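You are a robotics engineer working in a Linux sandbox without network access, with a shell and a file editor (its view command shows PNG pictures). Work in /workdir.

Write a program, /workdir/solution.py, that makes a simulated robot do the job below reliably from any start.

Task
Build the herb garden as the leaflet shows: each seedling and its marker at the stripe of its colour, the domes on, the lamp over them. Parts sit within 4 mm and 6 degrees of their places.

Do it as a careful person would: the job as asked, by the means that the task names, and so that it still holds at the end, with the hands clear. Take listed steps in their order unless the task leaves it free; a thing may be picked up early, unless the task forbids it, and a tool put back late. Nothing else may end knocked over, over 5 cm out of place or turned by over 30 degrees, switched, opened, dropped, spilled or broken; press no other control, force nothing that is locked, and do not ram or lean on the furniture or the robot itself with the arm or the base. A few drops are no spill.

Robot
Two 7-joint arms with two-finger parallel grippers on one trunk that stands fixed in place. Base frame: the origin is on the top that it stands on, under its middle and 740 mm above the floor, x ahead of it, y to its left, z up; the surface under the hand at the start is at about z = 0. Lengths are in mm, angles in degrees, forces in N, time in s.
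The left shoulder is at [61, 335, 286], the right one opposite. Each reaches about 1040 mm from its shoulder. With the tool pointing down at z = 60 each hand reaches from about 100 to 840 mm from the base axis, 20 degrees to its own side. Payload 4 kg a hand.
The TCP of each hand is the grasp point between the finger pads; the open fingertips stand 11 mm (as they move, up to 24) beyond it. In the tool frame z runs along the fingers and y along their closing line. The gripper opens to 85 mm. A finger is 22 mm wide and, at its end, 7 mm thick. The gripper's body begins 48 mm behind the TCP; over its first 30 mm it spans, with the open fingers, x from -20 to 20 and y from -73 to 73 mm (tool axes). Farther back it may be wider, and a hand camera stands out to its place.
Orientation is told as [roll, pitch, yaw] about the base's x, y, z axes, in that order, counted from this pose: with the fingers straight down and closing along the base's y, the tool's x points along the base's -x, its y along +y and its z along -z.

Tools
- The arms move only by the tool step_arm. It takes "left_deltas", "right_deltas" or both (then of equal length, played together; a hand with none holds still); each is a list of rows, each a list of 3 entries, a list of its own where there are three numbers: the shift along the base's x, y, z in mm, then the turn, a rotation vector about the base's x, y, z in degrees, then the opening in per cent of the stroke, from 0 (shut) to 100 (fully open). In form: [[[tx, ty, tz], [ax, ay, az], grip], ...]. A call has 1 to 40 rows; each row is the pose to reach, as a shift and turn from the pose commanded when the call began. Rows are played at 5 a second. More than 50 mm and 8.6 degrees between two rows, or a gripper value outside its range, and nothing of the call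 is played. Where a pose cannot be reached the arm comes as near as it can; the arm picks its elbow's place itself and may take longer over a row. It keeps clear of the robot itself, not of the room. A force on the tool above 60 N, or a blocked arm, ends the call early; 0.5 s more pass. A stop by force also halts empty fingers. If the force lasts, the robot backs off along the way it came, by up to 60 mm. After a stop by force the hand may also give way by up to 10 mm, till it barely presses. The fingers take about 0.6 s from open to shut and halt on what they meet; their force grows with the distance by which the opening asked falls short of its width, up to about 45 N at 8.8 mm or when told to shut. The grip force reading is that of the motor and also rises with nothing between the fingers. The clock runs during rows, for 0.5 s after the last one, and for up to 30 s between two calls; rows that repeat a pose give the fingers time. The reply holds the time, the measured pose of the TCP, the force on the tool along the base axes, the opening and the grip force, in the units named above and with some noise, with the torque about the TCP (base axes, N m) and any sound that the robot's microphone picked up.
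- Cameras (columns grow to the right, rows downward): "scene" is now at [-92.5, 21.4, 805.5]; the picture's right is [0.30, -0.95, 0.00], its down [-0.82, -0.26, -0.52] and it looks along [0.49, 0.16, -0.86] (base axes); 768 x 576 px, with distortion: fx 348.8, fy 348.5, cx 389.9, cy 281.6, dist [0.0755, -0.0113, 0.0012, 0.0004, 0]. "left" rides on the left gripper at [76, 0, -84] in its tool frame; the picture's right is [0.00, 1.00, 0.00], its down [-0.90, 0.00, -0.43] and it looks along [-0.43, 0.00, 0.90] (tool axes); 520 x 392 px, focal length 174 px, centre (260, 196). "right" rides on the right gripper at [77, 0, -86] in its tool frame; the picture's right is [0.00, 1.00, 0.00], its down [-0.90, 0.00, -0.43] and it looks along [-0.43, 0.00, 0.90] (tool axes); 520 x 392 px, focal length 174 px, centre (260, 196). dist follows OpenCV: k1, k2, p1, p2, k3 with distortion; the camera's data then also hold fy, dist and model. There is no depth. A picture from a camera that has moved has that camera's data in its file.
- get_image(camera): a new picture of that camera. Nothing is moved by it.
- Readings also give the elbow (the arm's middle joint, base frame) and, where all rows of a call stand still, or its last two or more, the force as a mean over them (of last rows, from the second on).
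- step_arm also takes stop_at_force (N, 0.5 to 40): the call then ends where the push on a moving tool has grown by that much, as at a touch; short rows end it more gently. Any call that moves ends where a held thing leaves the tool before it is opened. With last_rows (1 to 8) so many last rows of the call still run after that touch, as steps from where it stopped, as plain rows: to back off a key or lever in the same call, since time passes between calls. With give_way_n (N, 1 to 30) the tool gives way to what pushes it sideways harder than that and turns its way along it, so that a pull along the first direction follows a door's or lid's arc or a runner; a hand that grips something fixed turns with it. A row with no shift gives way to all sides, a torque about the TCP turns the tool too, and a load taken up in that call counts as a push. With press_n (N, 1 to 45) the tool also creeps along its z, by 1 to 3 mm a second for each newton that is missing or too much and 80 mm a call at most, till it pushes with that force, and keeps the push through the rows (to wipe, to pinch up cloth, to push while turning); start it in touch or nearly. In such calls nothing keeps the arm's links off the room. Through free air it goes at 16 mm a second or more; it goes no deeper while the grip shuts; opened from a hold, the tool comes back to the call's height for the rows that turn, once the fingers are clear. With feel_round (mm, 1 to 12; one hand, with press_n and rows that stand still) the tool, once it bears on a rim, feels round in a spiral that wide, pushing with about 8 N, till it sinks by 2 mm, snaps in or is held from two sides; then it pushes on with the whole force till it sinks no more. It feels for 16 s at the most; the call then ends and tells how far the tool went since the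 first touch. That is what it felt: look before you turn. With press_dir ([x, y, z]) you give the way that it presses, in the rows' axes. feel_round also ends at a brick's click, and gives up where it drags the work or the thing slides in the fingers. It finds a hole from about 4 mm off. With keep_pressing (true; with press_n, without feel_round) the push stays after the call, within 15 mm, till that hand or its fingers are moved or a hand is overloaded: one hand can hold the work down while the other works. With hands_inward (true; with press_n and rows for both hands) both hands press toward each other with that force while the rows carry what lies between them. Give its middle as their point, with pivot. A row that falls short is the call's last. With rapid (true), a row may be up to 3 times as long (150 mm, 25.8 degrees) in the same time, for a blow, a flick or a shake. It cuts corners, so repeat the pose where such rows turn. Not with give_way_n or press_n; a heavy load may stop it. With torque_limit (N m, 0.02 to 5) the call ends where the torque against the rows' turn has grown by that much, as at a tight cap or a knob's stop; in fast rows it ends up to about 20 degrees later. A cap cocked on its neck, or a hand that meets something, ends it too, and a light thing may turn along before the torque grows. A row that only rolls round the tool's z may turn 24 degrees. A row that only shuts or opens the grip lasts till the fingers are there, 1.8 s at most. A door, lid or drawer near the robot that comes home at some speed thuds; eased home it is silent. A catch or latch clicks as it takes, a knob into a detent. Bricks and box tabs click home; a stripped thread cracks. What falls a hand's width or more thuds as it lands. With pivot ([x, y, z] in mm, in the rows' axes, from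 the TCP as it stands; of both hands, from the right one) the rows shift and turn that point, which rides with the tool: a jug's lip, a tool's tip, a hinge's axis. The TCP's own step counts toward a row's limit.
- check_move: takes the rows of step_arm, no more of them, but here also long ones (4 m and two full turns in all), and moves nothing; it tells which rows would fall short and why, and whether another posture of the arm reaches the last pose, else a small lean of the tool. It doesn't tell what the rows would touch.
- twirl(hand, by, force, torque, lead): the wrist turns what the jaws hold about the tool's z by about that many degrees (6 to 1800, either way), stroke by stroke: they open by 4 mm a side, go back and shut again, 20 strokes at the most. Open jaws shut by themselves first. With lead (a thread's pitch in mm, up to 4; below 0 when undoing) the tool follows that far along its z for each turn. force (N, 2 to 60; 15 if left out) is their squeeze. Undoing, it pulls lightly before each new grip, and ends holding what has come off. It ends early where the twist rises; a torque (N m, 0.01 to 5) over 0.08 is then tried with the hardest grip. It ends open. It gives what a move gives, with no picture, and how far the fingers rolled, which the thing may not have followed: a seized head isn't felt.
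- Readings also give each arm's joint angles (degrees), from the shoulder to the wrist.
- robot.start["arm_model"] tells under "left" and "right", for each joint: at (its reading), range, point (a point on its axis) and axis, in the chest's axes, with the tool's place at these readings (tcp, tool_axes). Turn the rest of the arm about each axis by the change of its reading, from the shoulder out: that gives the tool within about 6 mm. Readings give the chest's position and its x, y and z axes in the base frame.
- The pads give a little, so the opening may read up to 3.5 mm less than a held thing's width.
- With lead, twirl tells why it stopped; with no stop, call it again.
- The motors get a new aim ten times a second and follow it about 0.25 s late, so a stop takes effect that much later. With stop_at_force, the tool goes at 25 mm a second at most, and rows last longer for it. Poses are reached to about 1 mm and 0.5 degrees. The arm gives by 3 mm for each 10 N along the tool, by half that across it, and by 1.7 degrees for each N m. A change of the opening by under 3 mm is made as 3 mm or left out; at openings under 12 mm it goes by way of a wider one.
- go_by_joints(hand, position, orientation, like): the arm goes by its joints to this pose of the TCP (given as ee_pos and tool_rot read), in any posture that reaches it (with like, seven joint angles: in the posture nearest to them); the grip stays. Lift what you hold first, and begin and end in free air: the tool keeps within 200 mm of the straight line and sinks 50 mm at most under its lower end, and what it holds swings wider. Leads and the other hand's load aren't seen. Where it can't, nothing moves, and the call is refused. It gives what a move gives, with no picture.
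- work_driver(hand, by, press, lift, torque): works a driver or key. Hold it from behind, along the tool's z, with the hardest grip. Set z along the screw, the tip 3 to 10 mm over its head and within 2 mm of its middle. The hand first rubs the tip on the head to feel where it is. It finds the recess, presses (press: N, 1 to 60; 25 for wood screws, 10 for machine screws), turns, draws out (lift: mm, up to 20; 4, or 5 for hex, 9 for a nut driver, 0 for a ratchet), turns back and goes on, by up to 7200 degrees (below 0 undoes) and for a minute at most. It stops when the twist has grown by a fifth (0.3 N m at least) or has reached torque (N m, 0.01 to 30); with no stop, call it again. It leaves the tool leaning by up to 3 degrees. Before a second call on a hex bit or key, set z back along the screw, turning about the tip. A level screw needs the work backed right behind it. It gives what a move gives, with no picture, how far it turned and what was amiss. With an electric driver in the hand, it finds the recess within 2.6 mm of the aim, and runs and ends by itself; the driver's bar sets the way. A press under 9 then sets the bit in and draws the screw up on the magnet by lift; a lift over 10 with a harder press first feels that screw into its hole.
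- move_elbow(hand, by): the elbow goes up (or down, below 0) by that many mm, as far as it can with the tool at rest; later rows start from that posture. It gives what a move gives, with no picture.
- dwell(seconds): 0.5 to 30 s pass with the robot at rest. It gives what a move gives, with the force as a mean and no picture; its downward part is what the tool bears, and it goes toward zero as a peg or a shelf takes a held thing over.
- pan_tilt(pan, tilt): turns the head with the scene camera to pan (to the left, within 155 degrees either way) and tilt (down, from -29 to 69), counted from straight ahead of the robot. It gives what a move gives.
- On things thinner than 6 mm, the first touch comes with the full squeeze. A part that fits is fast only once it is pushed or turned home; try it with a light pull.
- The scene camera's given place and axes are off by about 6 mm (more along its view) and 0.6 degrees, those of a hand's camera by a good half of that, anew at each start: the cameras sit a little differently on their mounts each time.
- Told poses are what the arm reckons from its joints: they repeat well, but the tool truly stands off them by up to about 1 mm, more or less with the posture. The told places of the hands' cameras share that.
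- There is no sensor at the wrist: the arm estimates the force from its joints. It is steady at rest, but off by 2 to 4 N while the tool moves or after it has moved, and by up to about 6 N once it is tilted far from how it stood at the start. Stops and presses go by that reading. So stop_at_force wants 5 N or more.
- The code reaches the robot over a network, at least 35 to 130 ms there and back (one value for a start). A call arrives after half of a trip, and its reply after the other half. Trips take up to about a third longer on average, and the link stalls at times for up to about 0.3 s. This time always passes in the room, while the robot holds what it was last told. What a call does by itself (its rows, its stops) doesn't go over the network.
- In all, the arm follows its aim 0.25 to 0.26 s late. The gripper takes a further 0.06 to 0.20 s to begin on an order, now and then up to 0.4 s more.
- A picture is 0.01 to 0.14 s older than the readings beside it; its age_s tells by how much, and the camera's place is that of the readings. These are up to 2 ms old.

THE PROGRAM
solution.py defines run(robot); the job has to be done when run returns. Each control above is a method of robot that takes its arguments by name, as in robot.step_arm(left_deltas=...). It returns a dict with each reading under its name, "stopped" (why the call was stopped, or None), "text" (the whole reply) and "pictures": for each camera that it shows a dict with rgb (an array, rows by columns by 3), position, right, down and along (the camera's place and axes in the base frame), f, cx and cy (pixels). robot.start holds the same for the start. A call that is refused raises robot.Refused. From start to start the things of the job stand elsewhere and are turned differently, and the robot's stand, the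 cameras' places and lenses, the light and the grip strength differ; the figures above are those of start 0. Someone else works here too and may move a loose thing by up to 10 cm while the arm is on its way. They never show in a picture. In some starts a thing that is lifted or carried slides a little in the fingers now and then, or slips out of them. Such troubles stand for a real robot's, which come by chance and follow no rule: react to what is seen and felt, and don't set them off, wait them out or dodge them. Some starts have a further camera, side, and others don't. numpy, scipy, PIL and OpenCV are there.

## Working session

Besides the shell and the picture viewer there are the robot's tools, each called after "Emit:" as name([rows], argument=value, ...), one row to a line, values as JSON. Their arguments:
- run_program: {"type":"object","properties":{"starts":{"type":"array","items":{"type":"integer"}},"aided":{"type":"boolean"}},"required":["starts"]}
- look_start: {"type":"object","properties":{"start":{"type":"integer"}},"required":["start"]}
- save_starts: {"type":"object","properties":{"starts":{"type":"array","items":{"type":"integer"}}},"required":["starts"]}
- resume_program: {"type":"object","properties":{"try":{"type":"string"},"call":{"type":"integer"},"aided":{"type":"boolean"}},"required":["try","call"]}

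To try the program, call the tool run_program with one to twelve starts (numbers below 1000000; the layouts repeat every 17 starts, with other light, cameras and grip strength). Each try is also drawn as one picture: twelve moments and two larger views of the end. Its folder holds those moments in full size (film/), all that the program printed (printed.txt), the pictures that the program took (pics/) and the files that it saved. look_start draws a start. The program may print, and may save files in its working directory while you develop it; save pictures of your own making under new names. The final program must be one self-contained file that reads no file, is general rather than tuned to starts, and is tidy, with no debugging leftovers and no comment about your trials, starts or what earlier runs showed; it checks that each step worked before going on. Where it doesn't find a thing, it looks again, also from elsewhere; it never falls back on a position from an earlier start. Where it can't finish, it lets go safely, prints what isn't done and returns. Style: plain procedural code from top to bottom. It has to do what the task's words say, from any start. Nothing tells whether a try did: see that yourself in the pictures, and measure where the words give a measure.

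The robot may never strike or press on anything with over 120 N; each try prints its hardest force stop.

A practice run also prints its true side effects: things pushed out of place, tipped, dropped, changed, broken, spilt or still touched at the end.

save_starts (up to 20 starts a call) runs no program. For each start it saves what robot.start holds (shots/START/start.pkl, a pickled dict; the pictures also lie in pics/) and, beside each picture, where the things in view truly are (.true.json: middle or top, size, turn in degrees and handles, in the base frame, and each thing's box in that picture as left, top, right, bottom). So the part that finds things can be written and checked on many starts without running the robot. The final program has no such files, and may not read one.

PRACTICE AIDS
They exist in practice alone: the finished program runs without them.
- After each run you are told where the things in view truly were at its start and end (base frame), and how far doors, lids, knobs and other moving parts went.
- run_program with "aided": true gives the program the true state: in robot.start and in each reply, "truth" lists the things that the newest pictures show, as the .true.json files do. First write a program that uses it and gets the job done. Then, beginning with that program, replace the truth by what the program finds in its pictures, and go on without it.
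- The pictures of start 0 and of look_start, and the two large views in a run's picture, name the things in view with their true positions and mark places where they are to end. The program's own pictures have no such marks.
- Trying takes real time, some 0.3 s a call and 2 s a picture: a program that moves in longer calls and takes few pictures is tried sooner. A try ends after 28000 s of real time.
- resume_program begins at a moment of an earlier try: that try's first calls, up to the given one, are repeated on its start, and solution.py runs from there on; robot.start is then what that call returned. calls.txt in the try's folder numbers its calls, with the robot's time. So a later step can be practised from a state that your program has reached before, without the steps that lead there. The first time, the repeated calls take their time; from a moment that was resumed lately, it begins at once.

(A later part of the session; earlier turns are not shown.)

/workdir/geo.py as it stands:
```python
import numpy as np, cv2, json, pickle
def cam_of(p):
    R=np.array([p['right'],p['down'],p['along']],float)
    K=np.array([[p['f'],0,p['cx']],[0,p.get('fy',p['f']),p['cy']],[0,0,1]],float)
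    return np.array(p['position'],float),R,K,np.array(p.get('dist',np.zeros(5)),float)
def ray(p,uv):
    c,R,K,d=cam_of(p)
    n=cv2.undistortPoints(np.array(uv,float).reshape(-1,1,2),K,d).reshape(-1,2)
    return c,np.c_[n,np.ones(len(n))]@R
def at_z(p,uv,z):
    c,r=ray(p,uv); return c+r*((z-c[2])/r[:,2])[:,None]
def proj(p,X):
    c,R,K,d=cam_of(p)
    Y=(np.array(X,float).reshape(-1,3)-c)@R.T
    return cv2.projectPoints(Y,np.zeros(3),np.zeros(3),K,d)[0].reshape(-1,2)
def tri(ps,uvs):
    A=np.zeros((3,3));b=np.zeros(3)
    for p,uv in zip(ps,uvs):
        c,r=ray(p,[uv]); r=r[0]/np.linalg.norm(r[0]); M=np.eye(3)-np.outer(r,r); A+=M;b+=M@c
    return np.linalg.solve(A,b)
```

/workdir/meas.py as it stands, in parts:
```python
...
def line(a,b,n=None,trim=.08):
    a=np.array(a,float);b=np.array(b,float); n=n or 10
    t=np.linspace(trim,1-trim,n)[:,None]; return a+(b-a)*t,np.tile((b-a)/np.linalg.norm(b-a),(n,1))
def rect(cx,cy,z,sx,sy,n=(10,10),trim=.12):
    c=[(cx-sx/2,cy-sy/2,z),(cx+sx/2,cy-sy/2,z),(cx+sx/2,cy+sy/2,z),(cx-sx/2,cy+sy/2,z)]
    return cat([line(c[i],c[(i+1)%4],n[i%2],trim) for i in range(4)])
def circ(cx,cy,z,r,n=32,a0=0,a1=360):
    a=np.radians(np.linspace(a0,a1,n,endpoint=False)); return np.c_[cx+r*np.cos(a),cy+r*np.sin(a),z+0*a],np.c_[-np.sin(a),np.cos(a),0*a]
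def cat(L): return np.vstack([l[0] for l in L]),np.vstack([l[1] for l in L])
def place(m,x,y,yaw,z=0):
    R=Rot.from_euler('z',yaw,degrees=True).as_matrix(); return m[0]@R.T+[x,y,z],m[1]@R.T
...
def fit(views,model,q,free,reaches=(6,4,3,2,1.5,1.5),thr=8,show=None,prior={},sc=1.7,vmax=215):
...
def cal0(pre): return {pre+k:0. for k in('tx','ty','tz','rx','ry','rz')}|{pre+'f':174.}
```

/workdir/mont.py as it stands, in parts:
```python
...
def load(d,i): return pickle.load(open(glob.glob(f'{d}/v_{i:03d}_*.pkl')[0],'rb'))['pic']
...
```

```bash
cd /workdir; cat mont.py; cat rect.py; cat m1.py; cat solution.py | tail -150; ls shots/1 shots/1/pics; python3 -c "
import json;print(json.dumps(json.load(open('shots/1/pics/000_scene.true.json')),indent=0)[:6000].replace('\n',' '))"
```

```text
import sys,glob,pickle,cv2,numpy as np
def mont(ims,out,cols=2):
    h=max(i.shape[0] for i in ims); w=max(i.shape[1] for i in ims)
    ims=[cv2.copyMakeBorder(i,0,h-i.shape[0],0,w-i.shape[1],cv2.BORDER_CONSTANT) for i in ims]
    while len(ims)%cols: ims.append(ims[0]*0)
    cv2.imwrite(out,np.vstack([np.hstack(ims[i:i+cols]) for i in range(0,len(ims),cols)]))
def load(d,i): return pickle.load(open(glob.glob(f'{d}/v_{i:03d}_*.pkl')[0],'rb'))['pic']
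if __name__=='__main__':
    d=sys.argv[1]; out=sys.argv[2]; sc=float(sys.argv[3])
    ims=[]
    for i in sys.argv[4:]:
        im=load(d,int(i))['rgb'][:300,:,::-1]
        im=cv2.resize(im,None,fx=sc,fy=sc,interpolation=cv2.INTER_CUBIC); cv2.putText(im,i,(5,25),0,.8,(0,255,255),2); ims.append(im)
    mont(ims,out)
from geo import *
from mont import *
def rectify(p,c,yaw,z,xr,yr,s=4,grid=10):
    xs=np.arange(xr[0],xr[1],1/s); ys=np.arange(yr[1],yr[0],-1/s)
    X,Y=np.meshgrid(xs,ys); a=np.radians(yaw)
    W=np.stack([c[0]+X*np.cos(a)-Y*np.sin(a),c[1]+X*np.sin(a)+Y*np.cos(a),X*0+z],-1).reshape(-1,3)
    cc,R,K,d=cam_of(p); Q=(W-cc)@R.T; uv=(Q[:,:2]/Q[:,2:]*K[0,0]+K[:2,2]-.5).reshape(*X.shape,2).astype(np.float32)
    im=cv2.remap(p['rgb'][:,:,::-1].copy(),uv[...,0],uv[...,1],cv2.INTER_CUBIC)
    for x in range(int(np.ceil(xr[0]/grid))*grid,int(xr[1]),grid):
        for y in range(int(np.ceil(yr[0]/grid))*grid,int(yr[1]),grid):
            cv2.circle(im,(int((x-xr[0])*s),int((yr[1]-y)*s)),2 if x%50==0 and y%50==0 else 1,(255,0,0) if (x or y) else (0,0,255),-1)
    return im
def rectplane(p,o,ex,ey,xr,yr,s=3,grid=10):
    xs=np.arange(xr[0],xr[1],1/s); ys=np.arange(yr[1],yr[0],-1/s)
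    X,Y=np.meshgrid(xs,ys)
    W=np.array(o)+X.reshape(-1,1)*np.array(ex)+Y.reshape(-1,1)*np.array(ey)
    cc,R,K,d=cam_of(p); Q=(W-cc)@R.T; uv=(Q[:,:2]/Q[:,2:]*K[0,0]+K[:2,2]-.5).reshape(*X.shape,2).astype(np.float32)
    im=cv2.remap(p['rgb'][:,:,::-1].copy(),uv[...,0],uv[...,1],cv2.INTER_CUBIC)
    for x in range(int(np.ceil(xr[0]/grid))*grid,int(xr[1]),grid):
        for y in range(int(np.ceil(yr[0]/grid))*grid,int(yr[1]),grid):
            cv2.circle(im,(int((x-xr[0])*s),int((yr[1]-y)*s)),2 if x%50==0 and y%50==0 else 1,(255,100,0) if (x or y) else (0,0,255),-1)
    return im
from meas import *
import json
d='runs/004_start1'
def model(q,key,c):
    L=[]
    if 'd' in key:
        z=q['dz']; m=[rect(0,0,z,q['dl'],q['dw'],(30,14),.04),circ(q['fx'],q['fy'],z,q['fr'],12)]
        for i in(-1,0,1):
            x=i*q['pitch']; m+=[circ(x,q['hy'],z,q['hr']),rect(x,q['sy'],z,q['sl'],q['sw'],(8,3)),rect(x,q['ly'],z,q['ll'],q['lw'],(5,1),.3)]
        L.append(place(cat(m),q['dx'],q['dy'],q['da']))
    if 't' in key:
        m=[rect(0,0,q['tz'],q['tl'],q['tw'],(30,14),.04),rect(0,q['ky'],q['kz'],q['ki'],q['ki'],(5,5),.2),rect(0,q['ky'],q['kz'],q['ko'],q['ko'],(6,6),.2),
           circ(q['gx'],q['gy'],q['gz'],q['gi']),circ(q['gx'],q['gy'],q['gz'],q['go'])]
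        L.append(place(cat(m),q['tx'],q['ty'],q['ta']))
    return cat(L)
q=cal0('L')|dict(dx=202.,dy=275.,da=-96.,dz=6.,dl=270.,dw=115.,fx=118.,fy=36.,fr=5.5,pitch=80.,hy=12.,hr=24.,sy=-27.5,sl=34.,sw=10.,ly=-42.,ll=15.,lw=4.,
   tx=249.,ty=-53.,ta=-104.,tz=61.,tl=280.,tw=125.,ky=75.,kz=62.,ki=15.,ko=25.,gx=118.,gy=36.,gz=25.,gi=14.,go=17.)
V=[(load(d,i),'L','d') for i in(0,1,2,3,6,7,8)]
cal=['Ltx','Lty','Ltz','Lrx','Lry','Lrz']
q=fit(V[:4],model,q,['dx','dy','da'],reaches=(8,6,4))
q=fit(V,model,q,['dx','dy','da']+cal,reaches=(4,3,2))
q=fit(V,model,q,['dx','dy','da','dz','dl','dw','fx','fy','fr','hy','hr','sy','sl','sw','ly','ll','lw','Lf']+cal,reaches=(2,1.5,1.5))
V2=[(load(d,i),'L','t') for i in(8,9,10,11,12,14)]
q=fit(V2,model,q,['tx','ty','ta'],reaches=(6,4,3))
q=fit(V2,model,q,['tx','ty','ta','tz','tl','tw','ky','kz','ki','ko','gx','gy','gz','gi','go'],reaches=(4,3,2,1.5,1.5),show='tmp/a.png')
json.dump(q,open('tmp/q1.json','w'))
import numpy as np, cv2, pickle, time
from scipy.spatial.transform import Rotation as Rot
R0=np.diag([-1.,1.,-1.])
S={}
def rpy(r,p,y): return Rot.from_euler('xyz',[r,p,y],degrees=True).as_matrix()@R0
def init(robot):
    S['robot']=robot; S['last']=robot.start; S['n']=0
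    for h in('left','right'):
        S[h]=[np.array(robot.start[h+'_ee_pos']),rpy(*robot.start[h+'_tool_rot']),min(100,robot.start[h+'_grip_width']/.85)]
def sync(h):
    S[h][0]=np.array(S['last'][h+'_ee_pos']); S[h][1]=rpy(*S['last'][h+'_tool_rot'])
def move(h,p=None,R=None,g=None,step=40,astep=8,hold=0,**kw):
    sync(h); p0,Ra,g0=S[h]
    p=p0 if p is None else np.array(p,float); R=Ra if R is None else R; g=g0 if g is None else g
    rv=Rot.from_matrix(R@Ra.T).as_rotvec(degrees=True); d=p-p0
    n=max(1,int(np.ceil(max(np.linalg.norm(d)/step,np.linalg.norm(rv)/astep))))
    rows=[[list(d*i/n),list(rv*i/n),g] for i in range(1,n+1)]
    rows+= [rows[-1]]*hold
    r=S['robot'].step_arm(**{h+'_deltas':rows},**kw); S['last']=r
    S[h]=[p,R,g]
    err=np.array(r[h+'_ee_pos'])-p; ae=Rot.from_matrix(rpy(*r[h+'_tool_rot'])@R.T).as_rotvec(degrees=True)
    print(h,'t',r['t'],'to',np.round(p,1),'err',np.round(err,1),np.round(ae,1),'F',r[h+'_wrist_force'],'w',r[h+'_grip_width'],r[h+'_gripper_force'],r[h+'_joint angles'],r['stopped'],list(r.get('pictures',{})))
    if r['stopped'] or np.linalg.norm(err)>5: sync(h); print(r['text'])
    return r
def snap(cam,tag):
    r=S['robot'].get_image(camera=cam)
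    p=r['pictures'][cam]
    pickle.dump({'pic':p,'read':{k:v for k,v in r.items() if k!='pictures'}},open(f'v_{S["n"]:03d}_{tag}.pkl','wb')); S['n']+=1
    return r
CAM=np.array([76.5,0,-85.])
def cam_to(h,c,R,**kw): return move(h,np.array(c)-R@CAM,R,**kw)
SHOULDER = {"left": np.array([60., 330., 286.]), "right": np.array([60., -330., 286.])}
SIGNS = {"left": np.array([-1, 1, 1, 1, 1, 1, 1]), "right": np.array([1, 1, -1, 1, -1, 1, -1])}
UPPER, FORE, HAND = 421., 314.5, 309.5
def rz(a):
    c, s = np.cos(np.radians(a)), np.sin(np.radians(a))
    return np.array([[c, -s, 0], [s, c, 0], [0, 0, 1.]])
def ry(a):
    c, s = np.cos(np.radians(a)), np.sin(np.radians(a))
    return np.array([[c, 0, s], [0, 1., 0], [-s, 0, c]])
def wrap(a): return (a + 180.) % 360. - 180.
def bearing(v): return np.degrees(np.arctan2(v[1], v[0]))
def posture(hand, p, R, swivel=0.):
    w = p - HAND * R[:, 2] - SHOULDER[hand]
    d = np.linalg.norm(w)
    a = w / d
    along = np.clip((d * d + UPPER ** 2 - FORE ** 2) / (2 * d), -UPPER, UPPER)
    side = np.cross([0, 0, 1.], a); side /= np.linalg.norm(side)
    up = np.cross(a, side)
    e = a * along + np.sqrt(UPPER ** 2 - along ** 2) * (up * np.cos(np.radians(swivel)) + side * np.sin(np.radians(swivel)))
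    q, F = [], np.eye(3)
    for link in (e, w - e, R[:, 2]):
        v = F.T @ link / np.linalg.norm(link)
        turn, bend = bearing(v), np.degrees(np.arccos(np.clip(v[2], -1, 1)))
        if abs(turn) > 90 and len(q) == 0 and v @ (a*[1,1,0]) < 0:
            turn, bend = wrap(turn + 180), -bend
        q += [turn, bend]
        F = F @ rz(turn) @ ry(bend)
    q.append(bearing(-F.T @ R[:, 0]))
    return np.array(q) * SIGNS[hand], e + SHOULDER[hand]
def swivel_of(hand,r):
    R=rpy(*r[hand+'_tool_rot']); w=np.array(r[hand+'_ee_pos'])-HAND*R[:,2]-SHOULDER[hand]; a=w/np.linalg.norm(w)
    side = np.cross([0, 0, 1.], a); side /= np.linalg.norm(side); up=np.cross(a,side); e=np.array(r[hand+'_elbow'])-SHOULDER[hand]
    return np.degrees(np.arctan2(e@side,e@up))
def euler(R): return list(Rot.from_matrix(R@R0.T).as_euler('xyz',degrees=True))
def jgo(h,p,R,sw=0):
    q,e=posture(h,np.array(p,float),R,sw)
    try: r=S['robot'].go_by_joints(hand=h,position=list(p),orientation=euler(R),like=list(q))
    except S['robot'].Refused as ex: print('refused',ex,np.round(q)); return
    S['last']=r; S[h][0]=np.array(p,float); S[h][1]=R
    print('J',h,r['t'],np.round(np.array(r[h+'_ee_pos'])-p,1),np.round(q),r[h+'_joint angles'],r['stopped'])
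    return r
def snap2(cam,tag):
    r=S['robot'].get_image(camera=cam); p=r['pictures'][cam]
    pickle.dump({'pic':p,'read':{k:v for k,v in S['last'].items() if k!='pictures'}},open(f'v_{S["n"]:03d}_{tag}.pkl','wb')); S['n']+=1
def grip(h,g):
    r=S['robot'].step_arm(**{h+'_deltas':[[[0,0,0],[0,0,0],g]]}); S['last']=r; S[h][2]=g; print('grip',g,r[h+'_grip_width'],r[h+'_gripper_force'])
def show(h,o,tag,p,yaw,g0,g1,views):
    p=np.array(p,float); R=rpy(0,0,yaw)
    move(h,[p[0],p[1],300],R,g0); move(h,p+[0,0,60]); snap2(h,tag+'_pre'); move(h,p,step=20,stop_at_force=10)
    grip(h,g1); snap2(h,tag+'_grasp')
    move(h,p+[0,0,50],step=20); move(h,[p[0],p[1],300]); snap2(h,tag+'_held')
    for q,RR in views:
        move(h,q,RR); snap2(o,tag)
    move(h,[p[0],p[1],300],R); move(h,p+[0,0,40]); move(h,p+[0,0,0.3],step=10,stop_at_force=8)
    grip(h,g0); move(h,p+[0,0,60]); move(h,[p[0],p[1],300])
def run(robot):
    init(robot)
    jgo('right',[400,-350,300],rpy(0,0,-90))
    jgo('left',[400,100,330],rpy(0,0,60))
    # left observes toward -y
    move('left',[400,100,300],rpy(0,0,0)); move('left',[430,-30,290],rpy(0,0,-10)); 
    jgo('left',[430,-30,290],rpy(0,0,-20)); 
    move('left',[450,0,300],rpy(0,-45,-10))
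    print(S['last']['text'])
    c=S['left'][0]+S['left'][1]@CAM; print(c)
    P=np.array([560,-110,340.])
    show('right','left','pot',[554,-464,62],-90,85,0,[(P,rpy(0,0,-130)),(P+[0,0,10],rpy(0,25,-140))])
    show('right','left','seed',[328,-396,68],-90,65,0,[(P,rpy(0,0,-130))])
    show('right','left','dome',[438,-328,50],-100,85,62,[(P,rpy(0,0,-130)),(P+[0,0,10],rpy(0,30,-140))])
    show('right','left','lamp',[425,-5,28],-180,55,0,[([560,-60,380],rpy(0,0,-200)),([590,-60,360],rpy(0,-50,-190)),([590,-60,360],rpy(0,50,-10-360))][:2])
    move('right',[400,-350,300],rpy(0,0,-90))
    move('left',[400,200,330],rpy(0,0,-20))
    jgo('left',[400,300,330],rpy(0,0,60))
    jgo('right',[450,0,300],rpy(0,0,10)); move('right',[450,0,300],rpy(0,-45,10))
    P=np.array([545,95,335.])
    show('left','right','marker',[353,212,66],63,25,0,[(P,rpy(0,0,40)),(P,rpy(0,0,130))])
    move('left',[400,300,330],rpy(0,0,60))
    move('right',[450,0,300],rpy(0,0,10))
shots/1:
pics
start.pkl

shots/1/pics:
000_left.json
000_left.png
000_left.true.json
000_right.json
000_right.png
000_right.true.json
000_scene.json
000_scene.png
000_scene.true.json
000_side.json
000_side.png
000_side.true.json
{ "time_s": 0.0, "things": [ { "name": "herb garden tank", "centre": [ 264.0, -56.0, 31.0 ], "size": [ 280.0, 150.0, 62.0 ], "yaw": -104.0, "tilt": 0, "foot_top_z": [ 0.0, 62.0 ], "box": [ 340, 278, 448, 341 ] }, { "name": "water level float", "centre": [ 487.0, 355.0, 37.0 ], "size": [ 25.0, 25.0, 74.0 ], "yaw": 94.0, "tilt": 0, "foot_top_z": [ 0.0, 74.0 ], "box": [ 249, 245, 263, 262 ] }, { "name": "planting deck", "centre": [ 200.0, 274.0, 11.0 ], "size": [ 270.0, 115.0, 22.0 ], "yaw": -96.0, "tilt": 0, "foot_top_z": [ 0.0, 22.0 ], "box": [ 222, 322, 330, 365 ] }, { "name": "wick pot", "centre": [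 215.0, -367.0, 26.0 ], "size": [ 56.0, 56.0, 52.0 ], "yaw": -67.0, "tilt": 0, "foot_top_z": [ 0.0, 52.0 ], "box": [ 498, 300, 521, 322 ] }, { "name": "basil seedling", "centre": [ 285.0, -283.0, 40.0 ], "size": [ 38.0, 38.0, 80.0 ], "yaw": -118.0, "tilt": 0, "foot_top_z": [ 0.0, 80.0 ], "box": [ 466, 280, 482, 300 ] }, { "name": "basil marker", "centre": [ 353.0, 212.0, 33.0 ], "size": [ 34.0, 10.0, 50.0 ], "yaw": -117.0, "tilt": 0, "foot_top_z": [ 8.0, 58.0 ], "box": [ 293, 280, 307, 289 ] }, { "name": "seedling dome", "centre": [ 456.0, -214.0, 30.0 ], "size": [ 57.0, 57.0, 59.0 ], "yaw": -97.0, "tilt": 0, "foot_top_z": [ 0.0, 59.0 ], "box": [ 429, 236, 448, 258 ] }, { "name": "wick pot", "centre": [ 586.0, -346.0, 26.0 ], "size": [ 56.0, 56.0, 52.0 ], "yaw": 109.0, "tilt": 0, "foot_top_z": [ 0.0, 52.0 ], "box": [ 462, 202, 480, 221 ] }, { "name": "thyme seedling", "centre": [ 328.0, -396.0, 40.0 ], "size": [ 38.0, 38.0, 80.0 ], "yaw": -28.0, "tilt": 0, "foot_top_z": [ 0.0, 80.0 ], "box": [ 499, 264, 518, 285 ] }, { "name": "thyme marker", "centre": [ 401.0, 305.0, 33.0 ], "size": [ 34.0, 10.0, 50.0 ], "yaw": -117.0, "tilt": 0, "foot_top_z": [ 8.0, 58.0 ], "box": [ 261, 269, 275, 279 ] }, { "name": "seedling dome", "centre": [ 438.0, -328.0, 30.0 ], "size": [ 57.0, 57.0, 59.0 ], "yaw": -83.0, "tilt": 0, "foot_top_z": [ 0.0, 59.0 ], "box": [ 464, 237, 486, 260 ] }, { "name": "wick pot", "centre": [ 554.0, -464.0, 26.0 ], "size": [ 56.0, 56.0, 52.0 ], "yaw": 124.0, "tilt": 0, "foot_top_z": [ 0.0, 52.0 ], "box": [ 499, 205, 518, 226 ] }, { "name": "chives seedling", "centre": [ 353.0, -274.0, 40.0 ], "size": [ 38.0, 38.0, 80.0 ], "yaw": -18.0, "tilt": 0, "foot_top_z": [ 0.0, 80.0 ], "box": [ 457, 261, 473, 281 ] }, { "name": "chives marker", "centre": [ 377.0, 259.0, 33.0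 ], "size": [ 34.0, 10.0, 50.0 ], "yaw": -117.0, "tilt": 0, "foot_top_z": [ 8.0, 58.0 ], "box": [ 277, 275, 291, 284 ] }, { "name": "seedling dome", "centre": [ 312.0, -522.0, 30.0 ], "size": [ 57.0, 57.0, 59.0 ], "yaw": -121.0, "tilt": 0, "foot_top_z": [ 0.0, 59.0 ], "box": [ 537, 265, 565, 290 ] }, { "name": "lamp post", "centre": [ 423.0, 349.0, 101.0 ], "size": [ 14.0, 14.0, 190.0 ], "yaw": -117.0, "tilt": 0, "foot_top_z": [ 6.0, 196.0 ], "box": [ 225, 233, 258, 274 ] } ] }
```

View /workdir/start0/pics/000_scene.png

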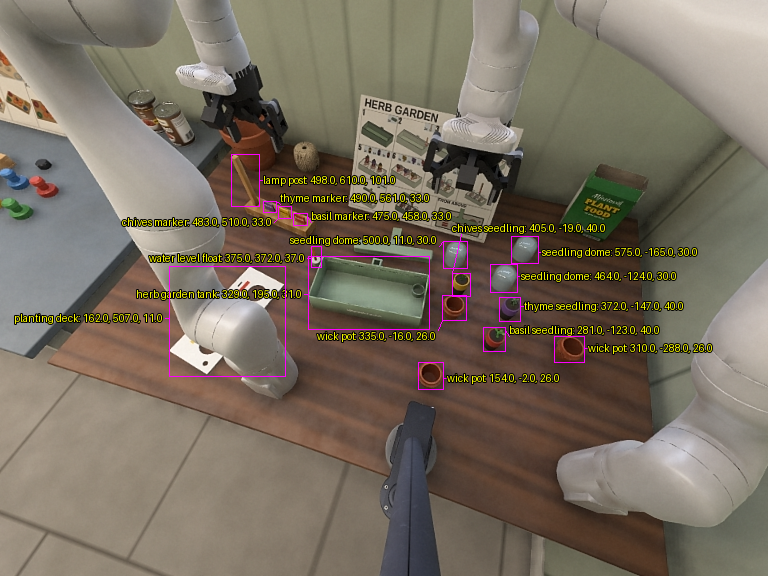

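```bash
cd /workdir; python3 mont.py runs/004_start1 tmp/a.png 1.7 4 5 8 10 13 14; python3 mont.py runs/004_start1 tmp/b.png 1.7 15 16 17 18 19 20; python3 - <<'E'
import json,glob
import numpy as np
for s in range(17):
    T={}
    seen=set()
    for f in glob.glob(f'shots/{s}/pics/*.true.json'):
        for t in json.load(open(f))['things']:
            k=(t['name'],tuple(t['centre']))
            if k in seen: continue
            seen.add(k); T.setdefault(t['name'],[]).append((int(t['centre'][0]),int(t['centre'][1]),int(t['yaw'])))
    short={'herb garden tank':'T','water level float':'F','planting deck':'D','wick pot':'P','seedling dome':'Do','lamp post':'Po','basil marker':'Mb','grow lamp head':'L','basil seedling':'Sb','thyme seedling':'St','chives seedling':'Sc'}
    out=''
    for n,k in short.items():
        v=T.get(n,[])
        if k in('P','Do','Sb','St','Sc','F'): v=[x[:2] for x in v]
        out+=f' {k}'+''.join(str(x).replace(' ','') for x in v)
    print(s,out)
E
```

```text
0  T(329,195,-85) F(375,372) D(162,507,168) P(335,-16)(154,-2)(310,-288) Do(500,11)(464,-124)(575,-165) Po(498,610,-99) Mb(475,458,-99) L Sb(281,-123) St(372,-147) Sc(405,-19)
1  T(264,-56,-104) F(487,355) D(200,274,-96) P(215,-367)(586,-346)(554,-464) Do(456,-214)(438,-328)(312,-522) Po(423,349,-117) Mb(353,212,-117) L Sb(285,-283) St(328,-396) Sc(353,-274)
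2  T(190,157,169) F(313,23) D(144,460,6) P(202,-428)(216,-86)(516,-415) Do(365,-100)(551,-216)(425,-313) Po(566,480,-118) Mb(493,345,-118) L Sb(353,-194) St(195,-211) Sc(119,-2)
3  T(300,-220,67) F(480,-36) D(240,153,-34) P(212,-455)(251,-576)(275,-707) Do(480,-408)(535,-552)(519,-715) Po(484,194,-104) Mb(446,44,-104) L Sb(305,-490) St(390,-583) Sc(316,-429)
4  T(327,-23,-90) F(160,59) D(302,349,108) P(183,-118)(270,-287)(306,-461) Do(490,-263)(651,-351)(593,-457) Po(505,304,-88) Mb(511,150,-88) L Sb(371,-363) St(287,-550) Sc(388,-211)
5  T(237,-30,-82) F(-13,177) D(198,281,-92) P(360,-471)(23,-427)(50,-204) Do(356,-232)(348,-330)(472,-373) Po(324,392,-94) Mb(313,238,-94) L Sb(211,-227) St(259,-378) Sc(231,-310)
6  T(345,-222,-89) F(403,-13) D(195,86,-105) P(174,-367)(458,-541)(357,-653) Do(504,-332)(362,-524)(529,-682) Po(472,173,-79) Mb(503,22,-79) L Sb(206,-533) St(432,-652) Sc(344,-422)
7  T(251,202,64) F(653,473) D(206,550,60) P(144,-8)(116,-182)(213,-115) Do(483,-25)(442,-117)(548,-183) Po(481,615,-94) Mb(469,462,-94) L Sb(349,-119) St(312,-239) Sc(358,-30)
8  T(332,80,-90) F(334,277) D(251,466,-111) P(208,-352)(187,-69)(311,-301) Do(397,-182)(499,-129)(552,-261) Po(399,446,-87) Mb(408,292,-87) L Sb(396,-285) St(440,-401) Sc(281,-102)
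9  T(311,-183,-95) F(558,4) D(232,143,47) P(201,-395)(576,-578)(170,-496) Do(522,-368)(443,-527)(484,-647) Po(451,198,-89) Mb(453,44,-89) L Sb(323,-514) St(347,-586) Sc(348,-382)
10  T(331,173,-94) F D(322,487,-98) P(141,21)(133,-127)(229,-219) Do(515,-28)(490,-125)(353,-202) Po(469,592,-68) Mb(527,449,-68) L(506,232,-86) Sb(388,-85) St(281,-119) Sc(283,-31)
11  T(223,226,-95) F(441,357) D(103,483,176) P(95,6)(60,-131)(180,-146) Do(478,14)(358,-153)(470,-153) Po(390,653,-89) Mb(392,499,-89) L Sb(266,-82) St(298,-272) Sc(387,-37)
12  T(338,203,-85) F(174,228) D(229,565,22) P(106,55)(359,-271)(251,-270) Do(501,28)(522,-65)(532,-245) Po(477,530,-79) Mb(508,379,-79) L Sb(275,-113) St(405,-94) Sc(349,8)
13  T(296,95,-97) F(613,478) D(296,477,-113) P(153,-240)(313,-123)(518,-404) Do(463,-121)(570,-249)(344,-398) Po(465,445,-84) Mb(480,292,-84) L Sb(335,-211) St(424,-265) Sc(489,-42)
14  T(291,-133,-89) F(86,178) D(263,180,-89) P(99,-41)(627,-463)(78,-185) Do(424,-274)(456,-376)(372,-562) Po(445,317,-105) Mb(405,168,-105) L Sb(237,-380) St(308,-419) Sc(320,-347)
15  T(308,84,-93) F(556,310) D(204,404,82) P(165,-383)(96,-16)(351,-371) Do(513,-75)(353,-154)(481,-276) Po(440,481,-105) Mb(402,332,-105) L Sb(243,-223) St(337,-270) Sc(433,-54)
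16  T(290,-194,-80) F(531,8) D(211,118,-45) P(248,-436)(598,-509) Do(535,-374)(482,-539)(574,-682) Po(449,226,-89) Mb(452,72,-89) L(475,-134,-92) Sb(341,-515) St(497,-612) Sc(446,-383)
```

View /workdir/tmp/a.png

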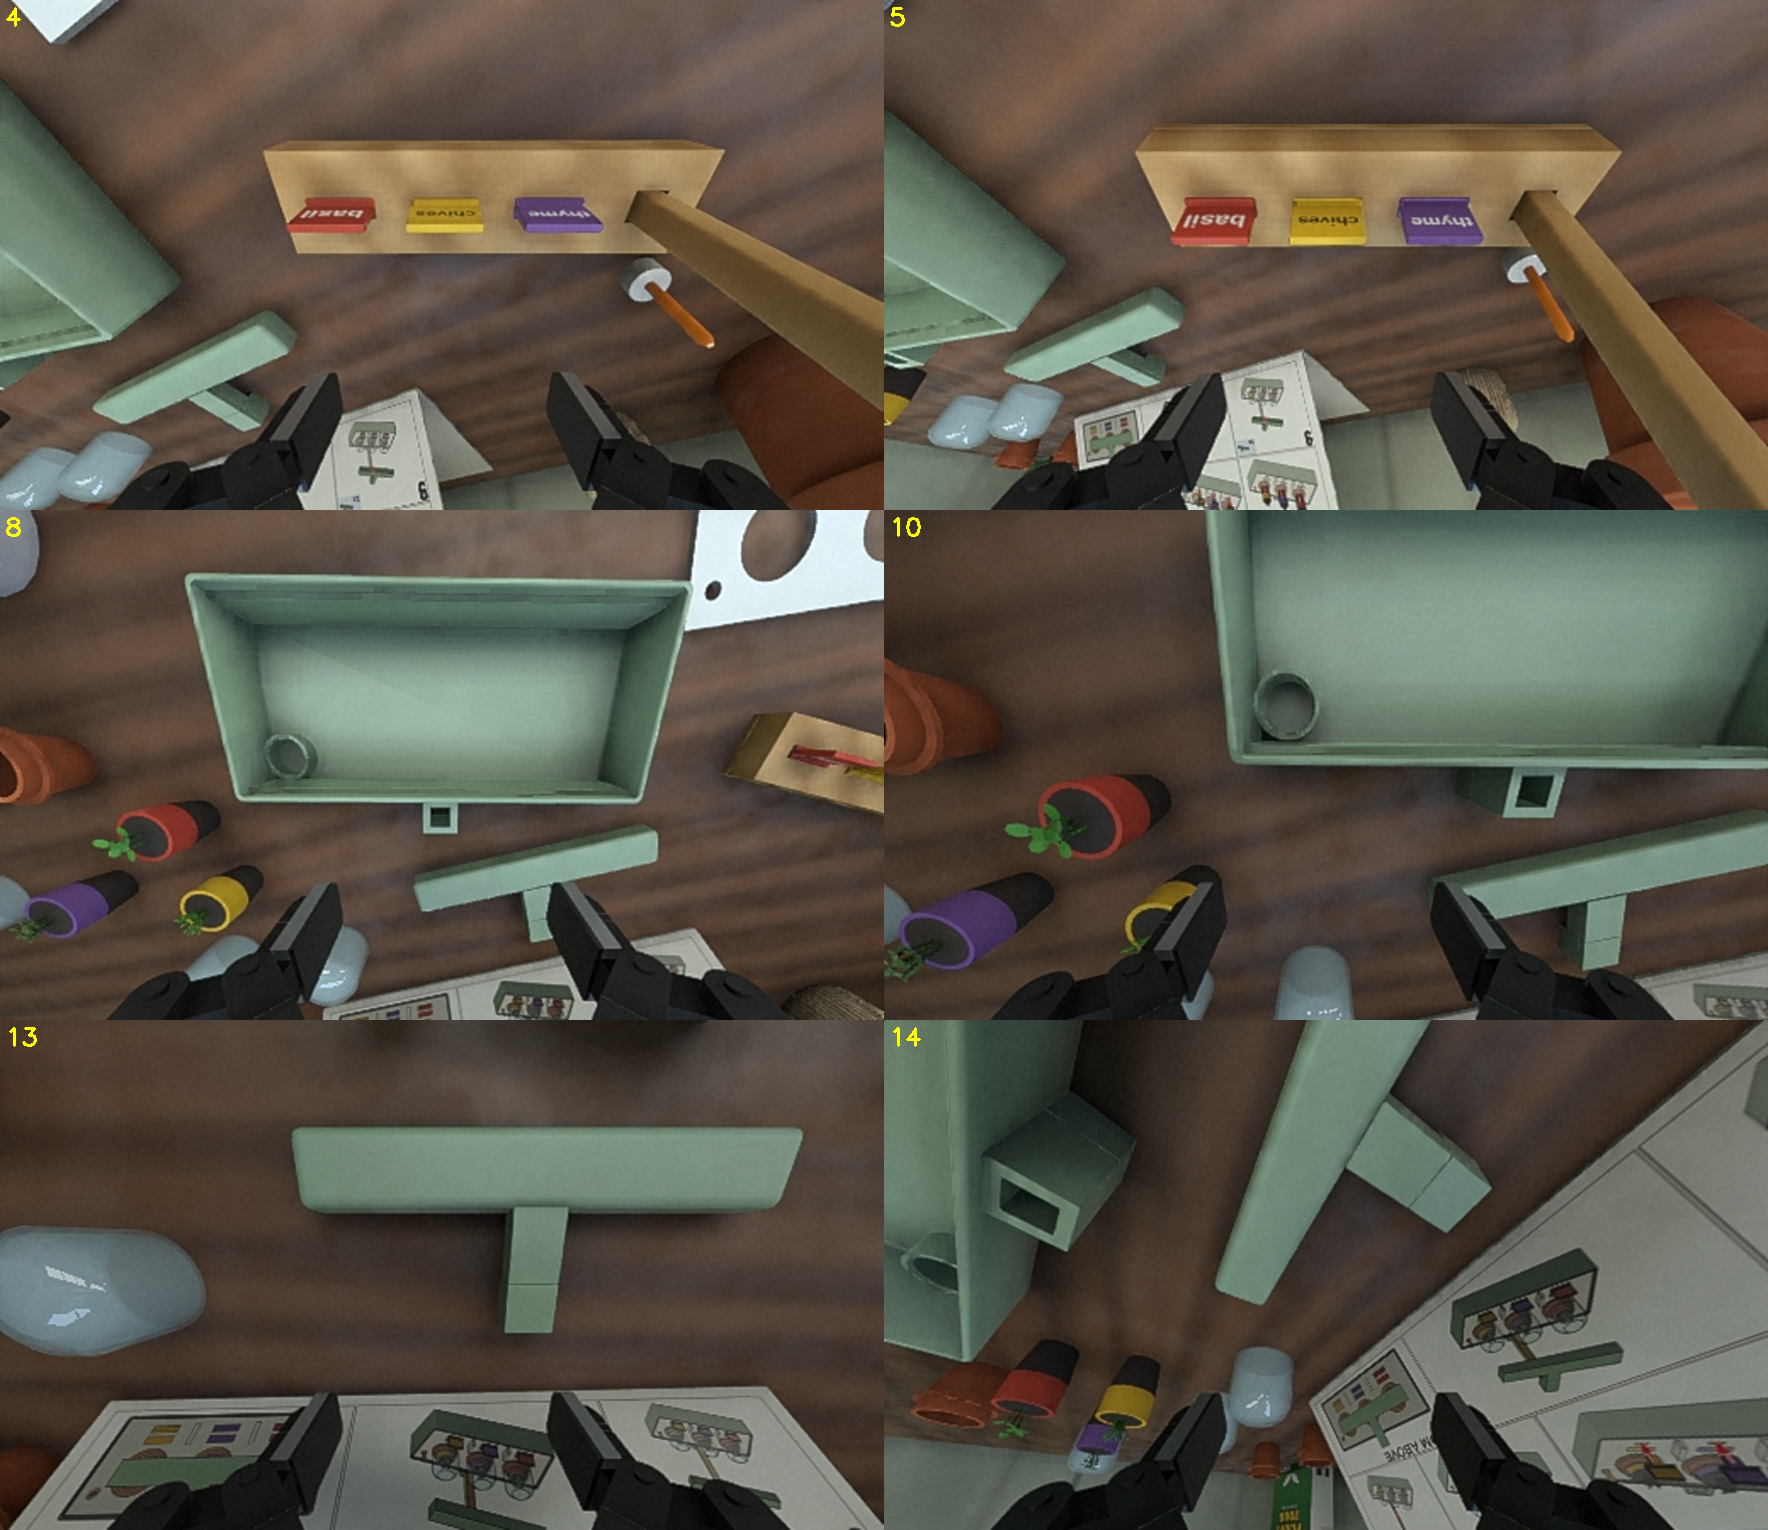

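View /workdir/tmp/b.png

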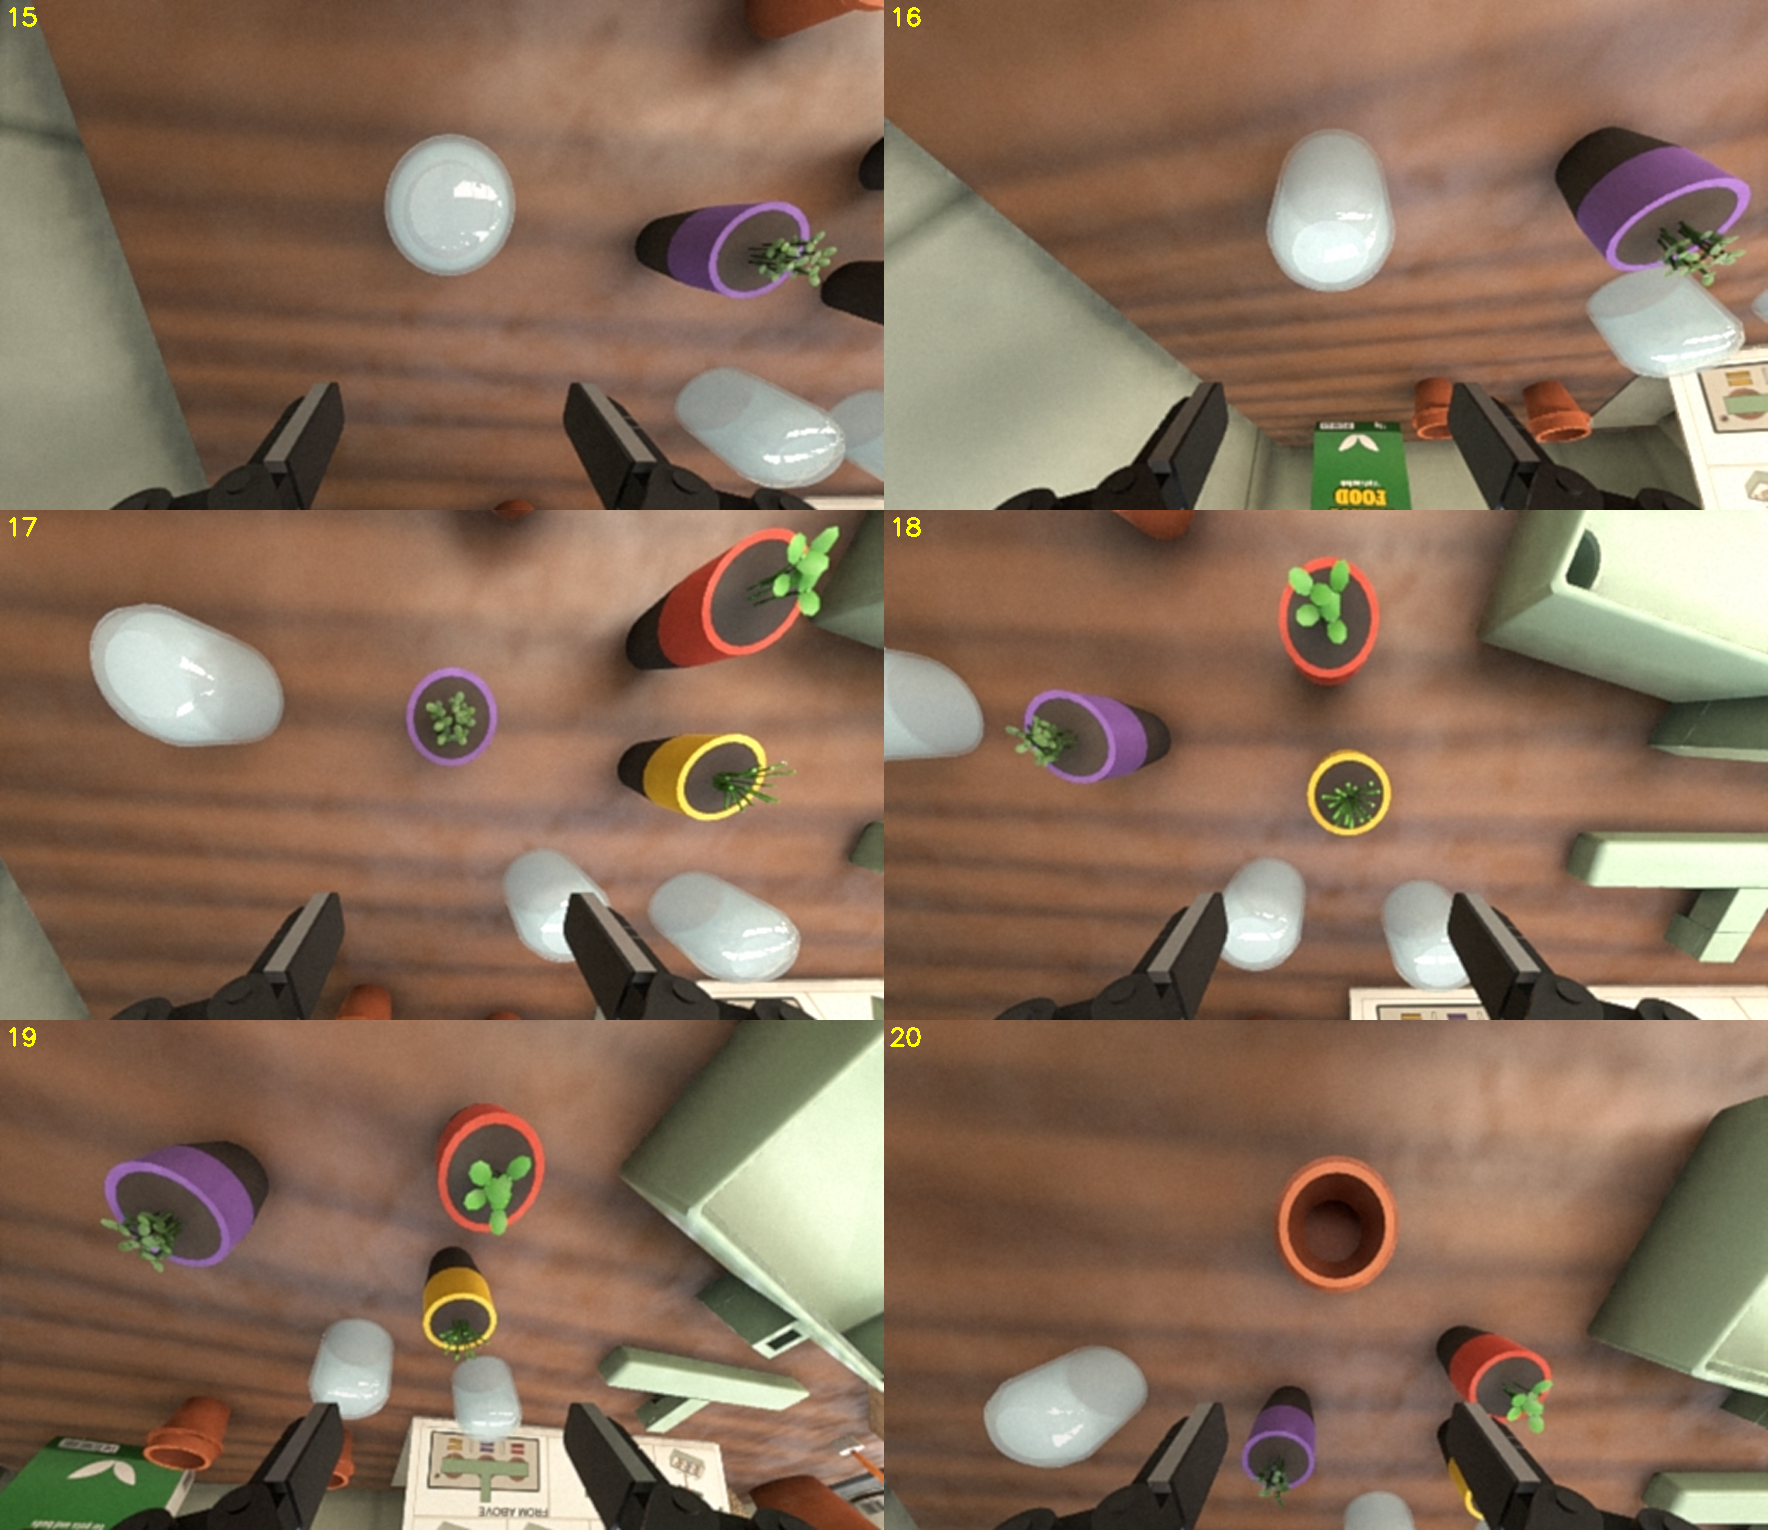

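```bash
cd /workdir; cat > m2.py <<'E'
from meas import *
import json
q=json.load(open('tmp/q1.json'))
print({k:round(v,2) for k,v in q.items()})
def deck(q,key,c):
    z=6; m=[rect(0,0,z,270,115,(30,14),.04),circ(118,36,z,5.7,12)]
    for i in(-1,0,1):
        x=i*80; m+=[circ(x,12,z,24),rect(x,-27.5,z,34,10,(8,3))]
    return place(cat(m),q['dx'],q['dy'],q['da'])
q|=cal0('R')
V=[(load('runs/006_start1',i),'R','d') for i in(8,9,10,11)]
cal=['Rtx','Rty','Rtz','Rrx','Rry','Rrz']
q=fit(V,deck,q,cal,reaches=(8,6,4,3,2))
q=fit(V,deck,q,cal+['dx','dy','da','Rf'],reaches=(2,1.5,1.5))
json.dump(q,open('tmp/q2.json','w'))
d='runs/004_start1'
def sil(cx,cy,c,z0,r0,z1,r1,n=6):
    # silhouette lines of a cone frustum
    v=c[:2]-[cx,cy]; D=np.linalg.norm(v); a=np.arctan2(v[1],v[0]); k=(r1-r0)/(z1-z0); rc=r0+k*(c[2]-z0)
    b=np.arccos(np.clip(rc/D,-1,1)); L=[]
    for s in(-1,1):
        e=np.array([np.cos(a+s*b),np.sin(a+s*b)])
        L.append(line([*(e*r0+[cx,cy]),z0],[*(e*r1+[cx,cy]),z1],n,.15))
    return cat(L)
def near(cx,cy,c,z,r,w=70,n=12,far=False):
    a=np.degrees(np.arctan2(c[1]-cy,c[0]-cx))+180*far; return circ(cx,cy,z,r,n,a-w,a+w)
def seed(q,key,c):
    L=[]
    for k in key:
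        x,y=q[k+'x'],q[k+'y']
        L+=[circ(x,y,q['zt'],q['ro']),circ(x,y,q['zt'],q['ri'])]
        if np.hypot(c[0]-x,c[1]-y)>55: L+=[sil(x,y,c,q['zc'],q['rc'],q['zt'],q['ro']),near(x,y,c,q['zc'],q['rc']),sil(x,y,c,0,q['rb'],q['zc'],q['rm']),near(x,y,c,0,q['rb'],55)]
    return cat(L)
q|=dict(ax=285.,ay=-283.,bx=328.,by=-396.,cx=353.,cy=-274.,zt=56.,ro=19.,ri=16.,zc=34.,rc=19.,rb=15.,rm=18.)
V=[(load(d,i),'R',k) for i,k in((15,'b'),(16,'b'),(17,'abc'),(18,'abc'),(19,'abc'),(20,'ab'))]
q=fit(V,seed,q,['ax','ay','bx','by','cx','cy','zt'],reaches=(3,2))
q=fit(V,seed,q,['ax','ay','bx','by','cx','cy','zt','ro','ri','zc','rc','rb','rm'],reaches=(4,3,2,1.5,1.5),show='tmp/a.png',thr=5)
E
python3 m2.py; python3 mont.py runs/007_start1 tmp/b.png 1.7 0 1 2 6 10 11
```

```text
{'Ltx': -1.69, 'Lty': 4.45, 'Ltz': 0.35, 'Lrx': -0.04, 'Lry': -0.12, 'Lrz': -0.26, 'Lf': 173.21, 'dx': 201.18, 'dy': 274.05, 'da': -95.93, 'dz': 6.29, 'dl': 270.13, 'dw': 115.18, 'fx': 118.48, 'fy': 35.85, 'fr': 5.65, 'pitch': 80.0, 'hy': 11.86, 'hr': 24.04, 'sy': -27.63, 'sl': 33.82, 'sw': 9.85, 'ly': -42.06, 'll': 15.2, 'lw': 4.37, 'tx': 252.18, 'ty': -53.85, 'ta': -104.59, 'tz': 61.71, 'tl': 279.88, 'tw': 124.43, 'ky': 74.25, 'kz': 56.46, 'ki': 14.9, 'ko': 24.82, 'gx': 117.93, 'gy': 35.84, 'gz': 24.98, 'gi': 13.59, 'go': 15.92}
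n 985 mad 0.443 Rtx=-4.10(0.16) Rty=2.27(0.24) Rtz=9.44(0.10) Rrx=-0.10(0.06) Rry=0.10(0.03) Rrz=-0.34(0.03)
n 985 mad 0.269 Rtx=17.40(4.67) Rty=1.64(1.04) Rtz=8.38(0.85) Rrx=0.57(0.08) Rry=7.58(1.61) Rrz=-16.07(3.27) dx=217.62(3.66) dy=277.17(0.18) da=-113.66(3.65) Rf=175.39(0.60)
n 291 mad 0.873 ax=285.07(0.13) ay=-282.74(0.10) bx=327.41(0.08) by=-395.39(0.08) cx=354.04(0.10) cy=-271.62(0.10) zt=55.59(0.11)
n 516 mad 0.649 ax=285.69(0.10) ay=-281.54(0.09) bx=327.75(0.06) by=-395.36(0.06) cx=356.66(0.07) cy=-268.23(0.08) zt=54.83(0.07) ro=18.46(0.05) ri=16.08(0.05) zc=28.68(0.56) rc=18.72(0.21) rb=15.27(0.14) rm=18.80(0.20)
```

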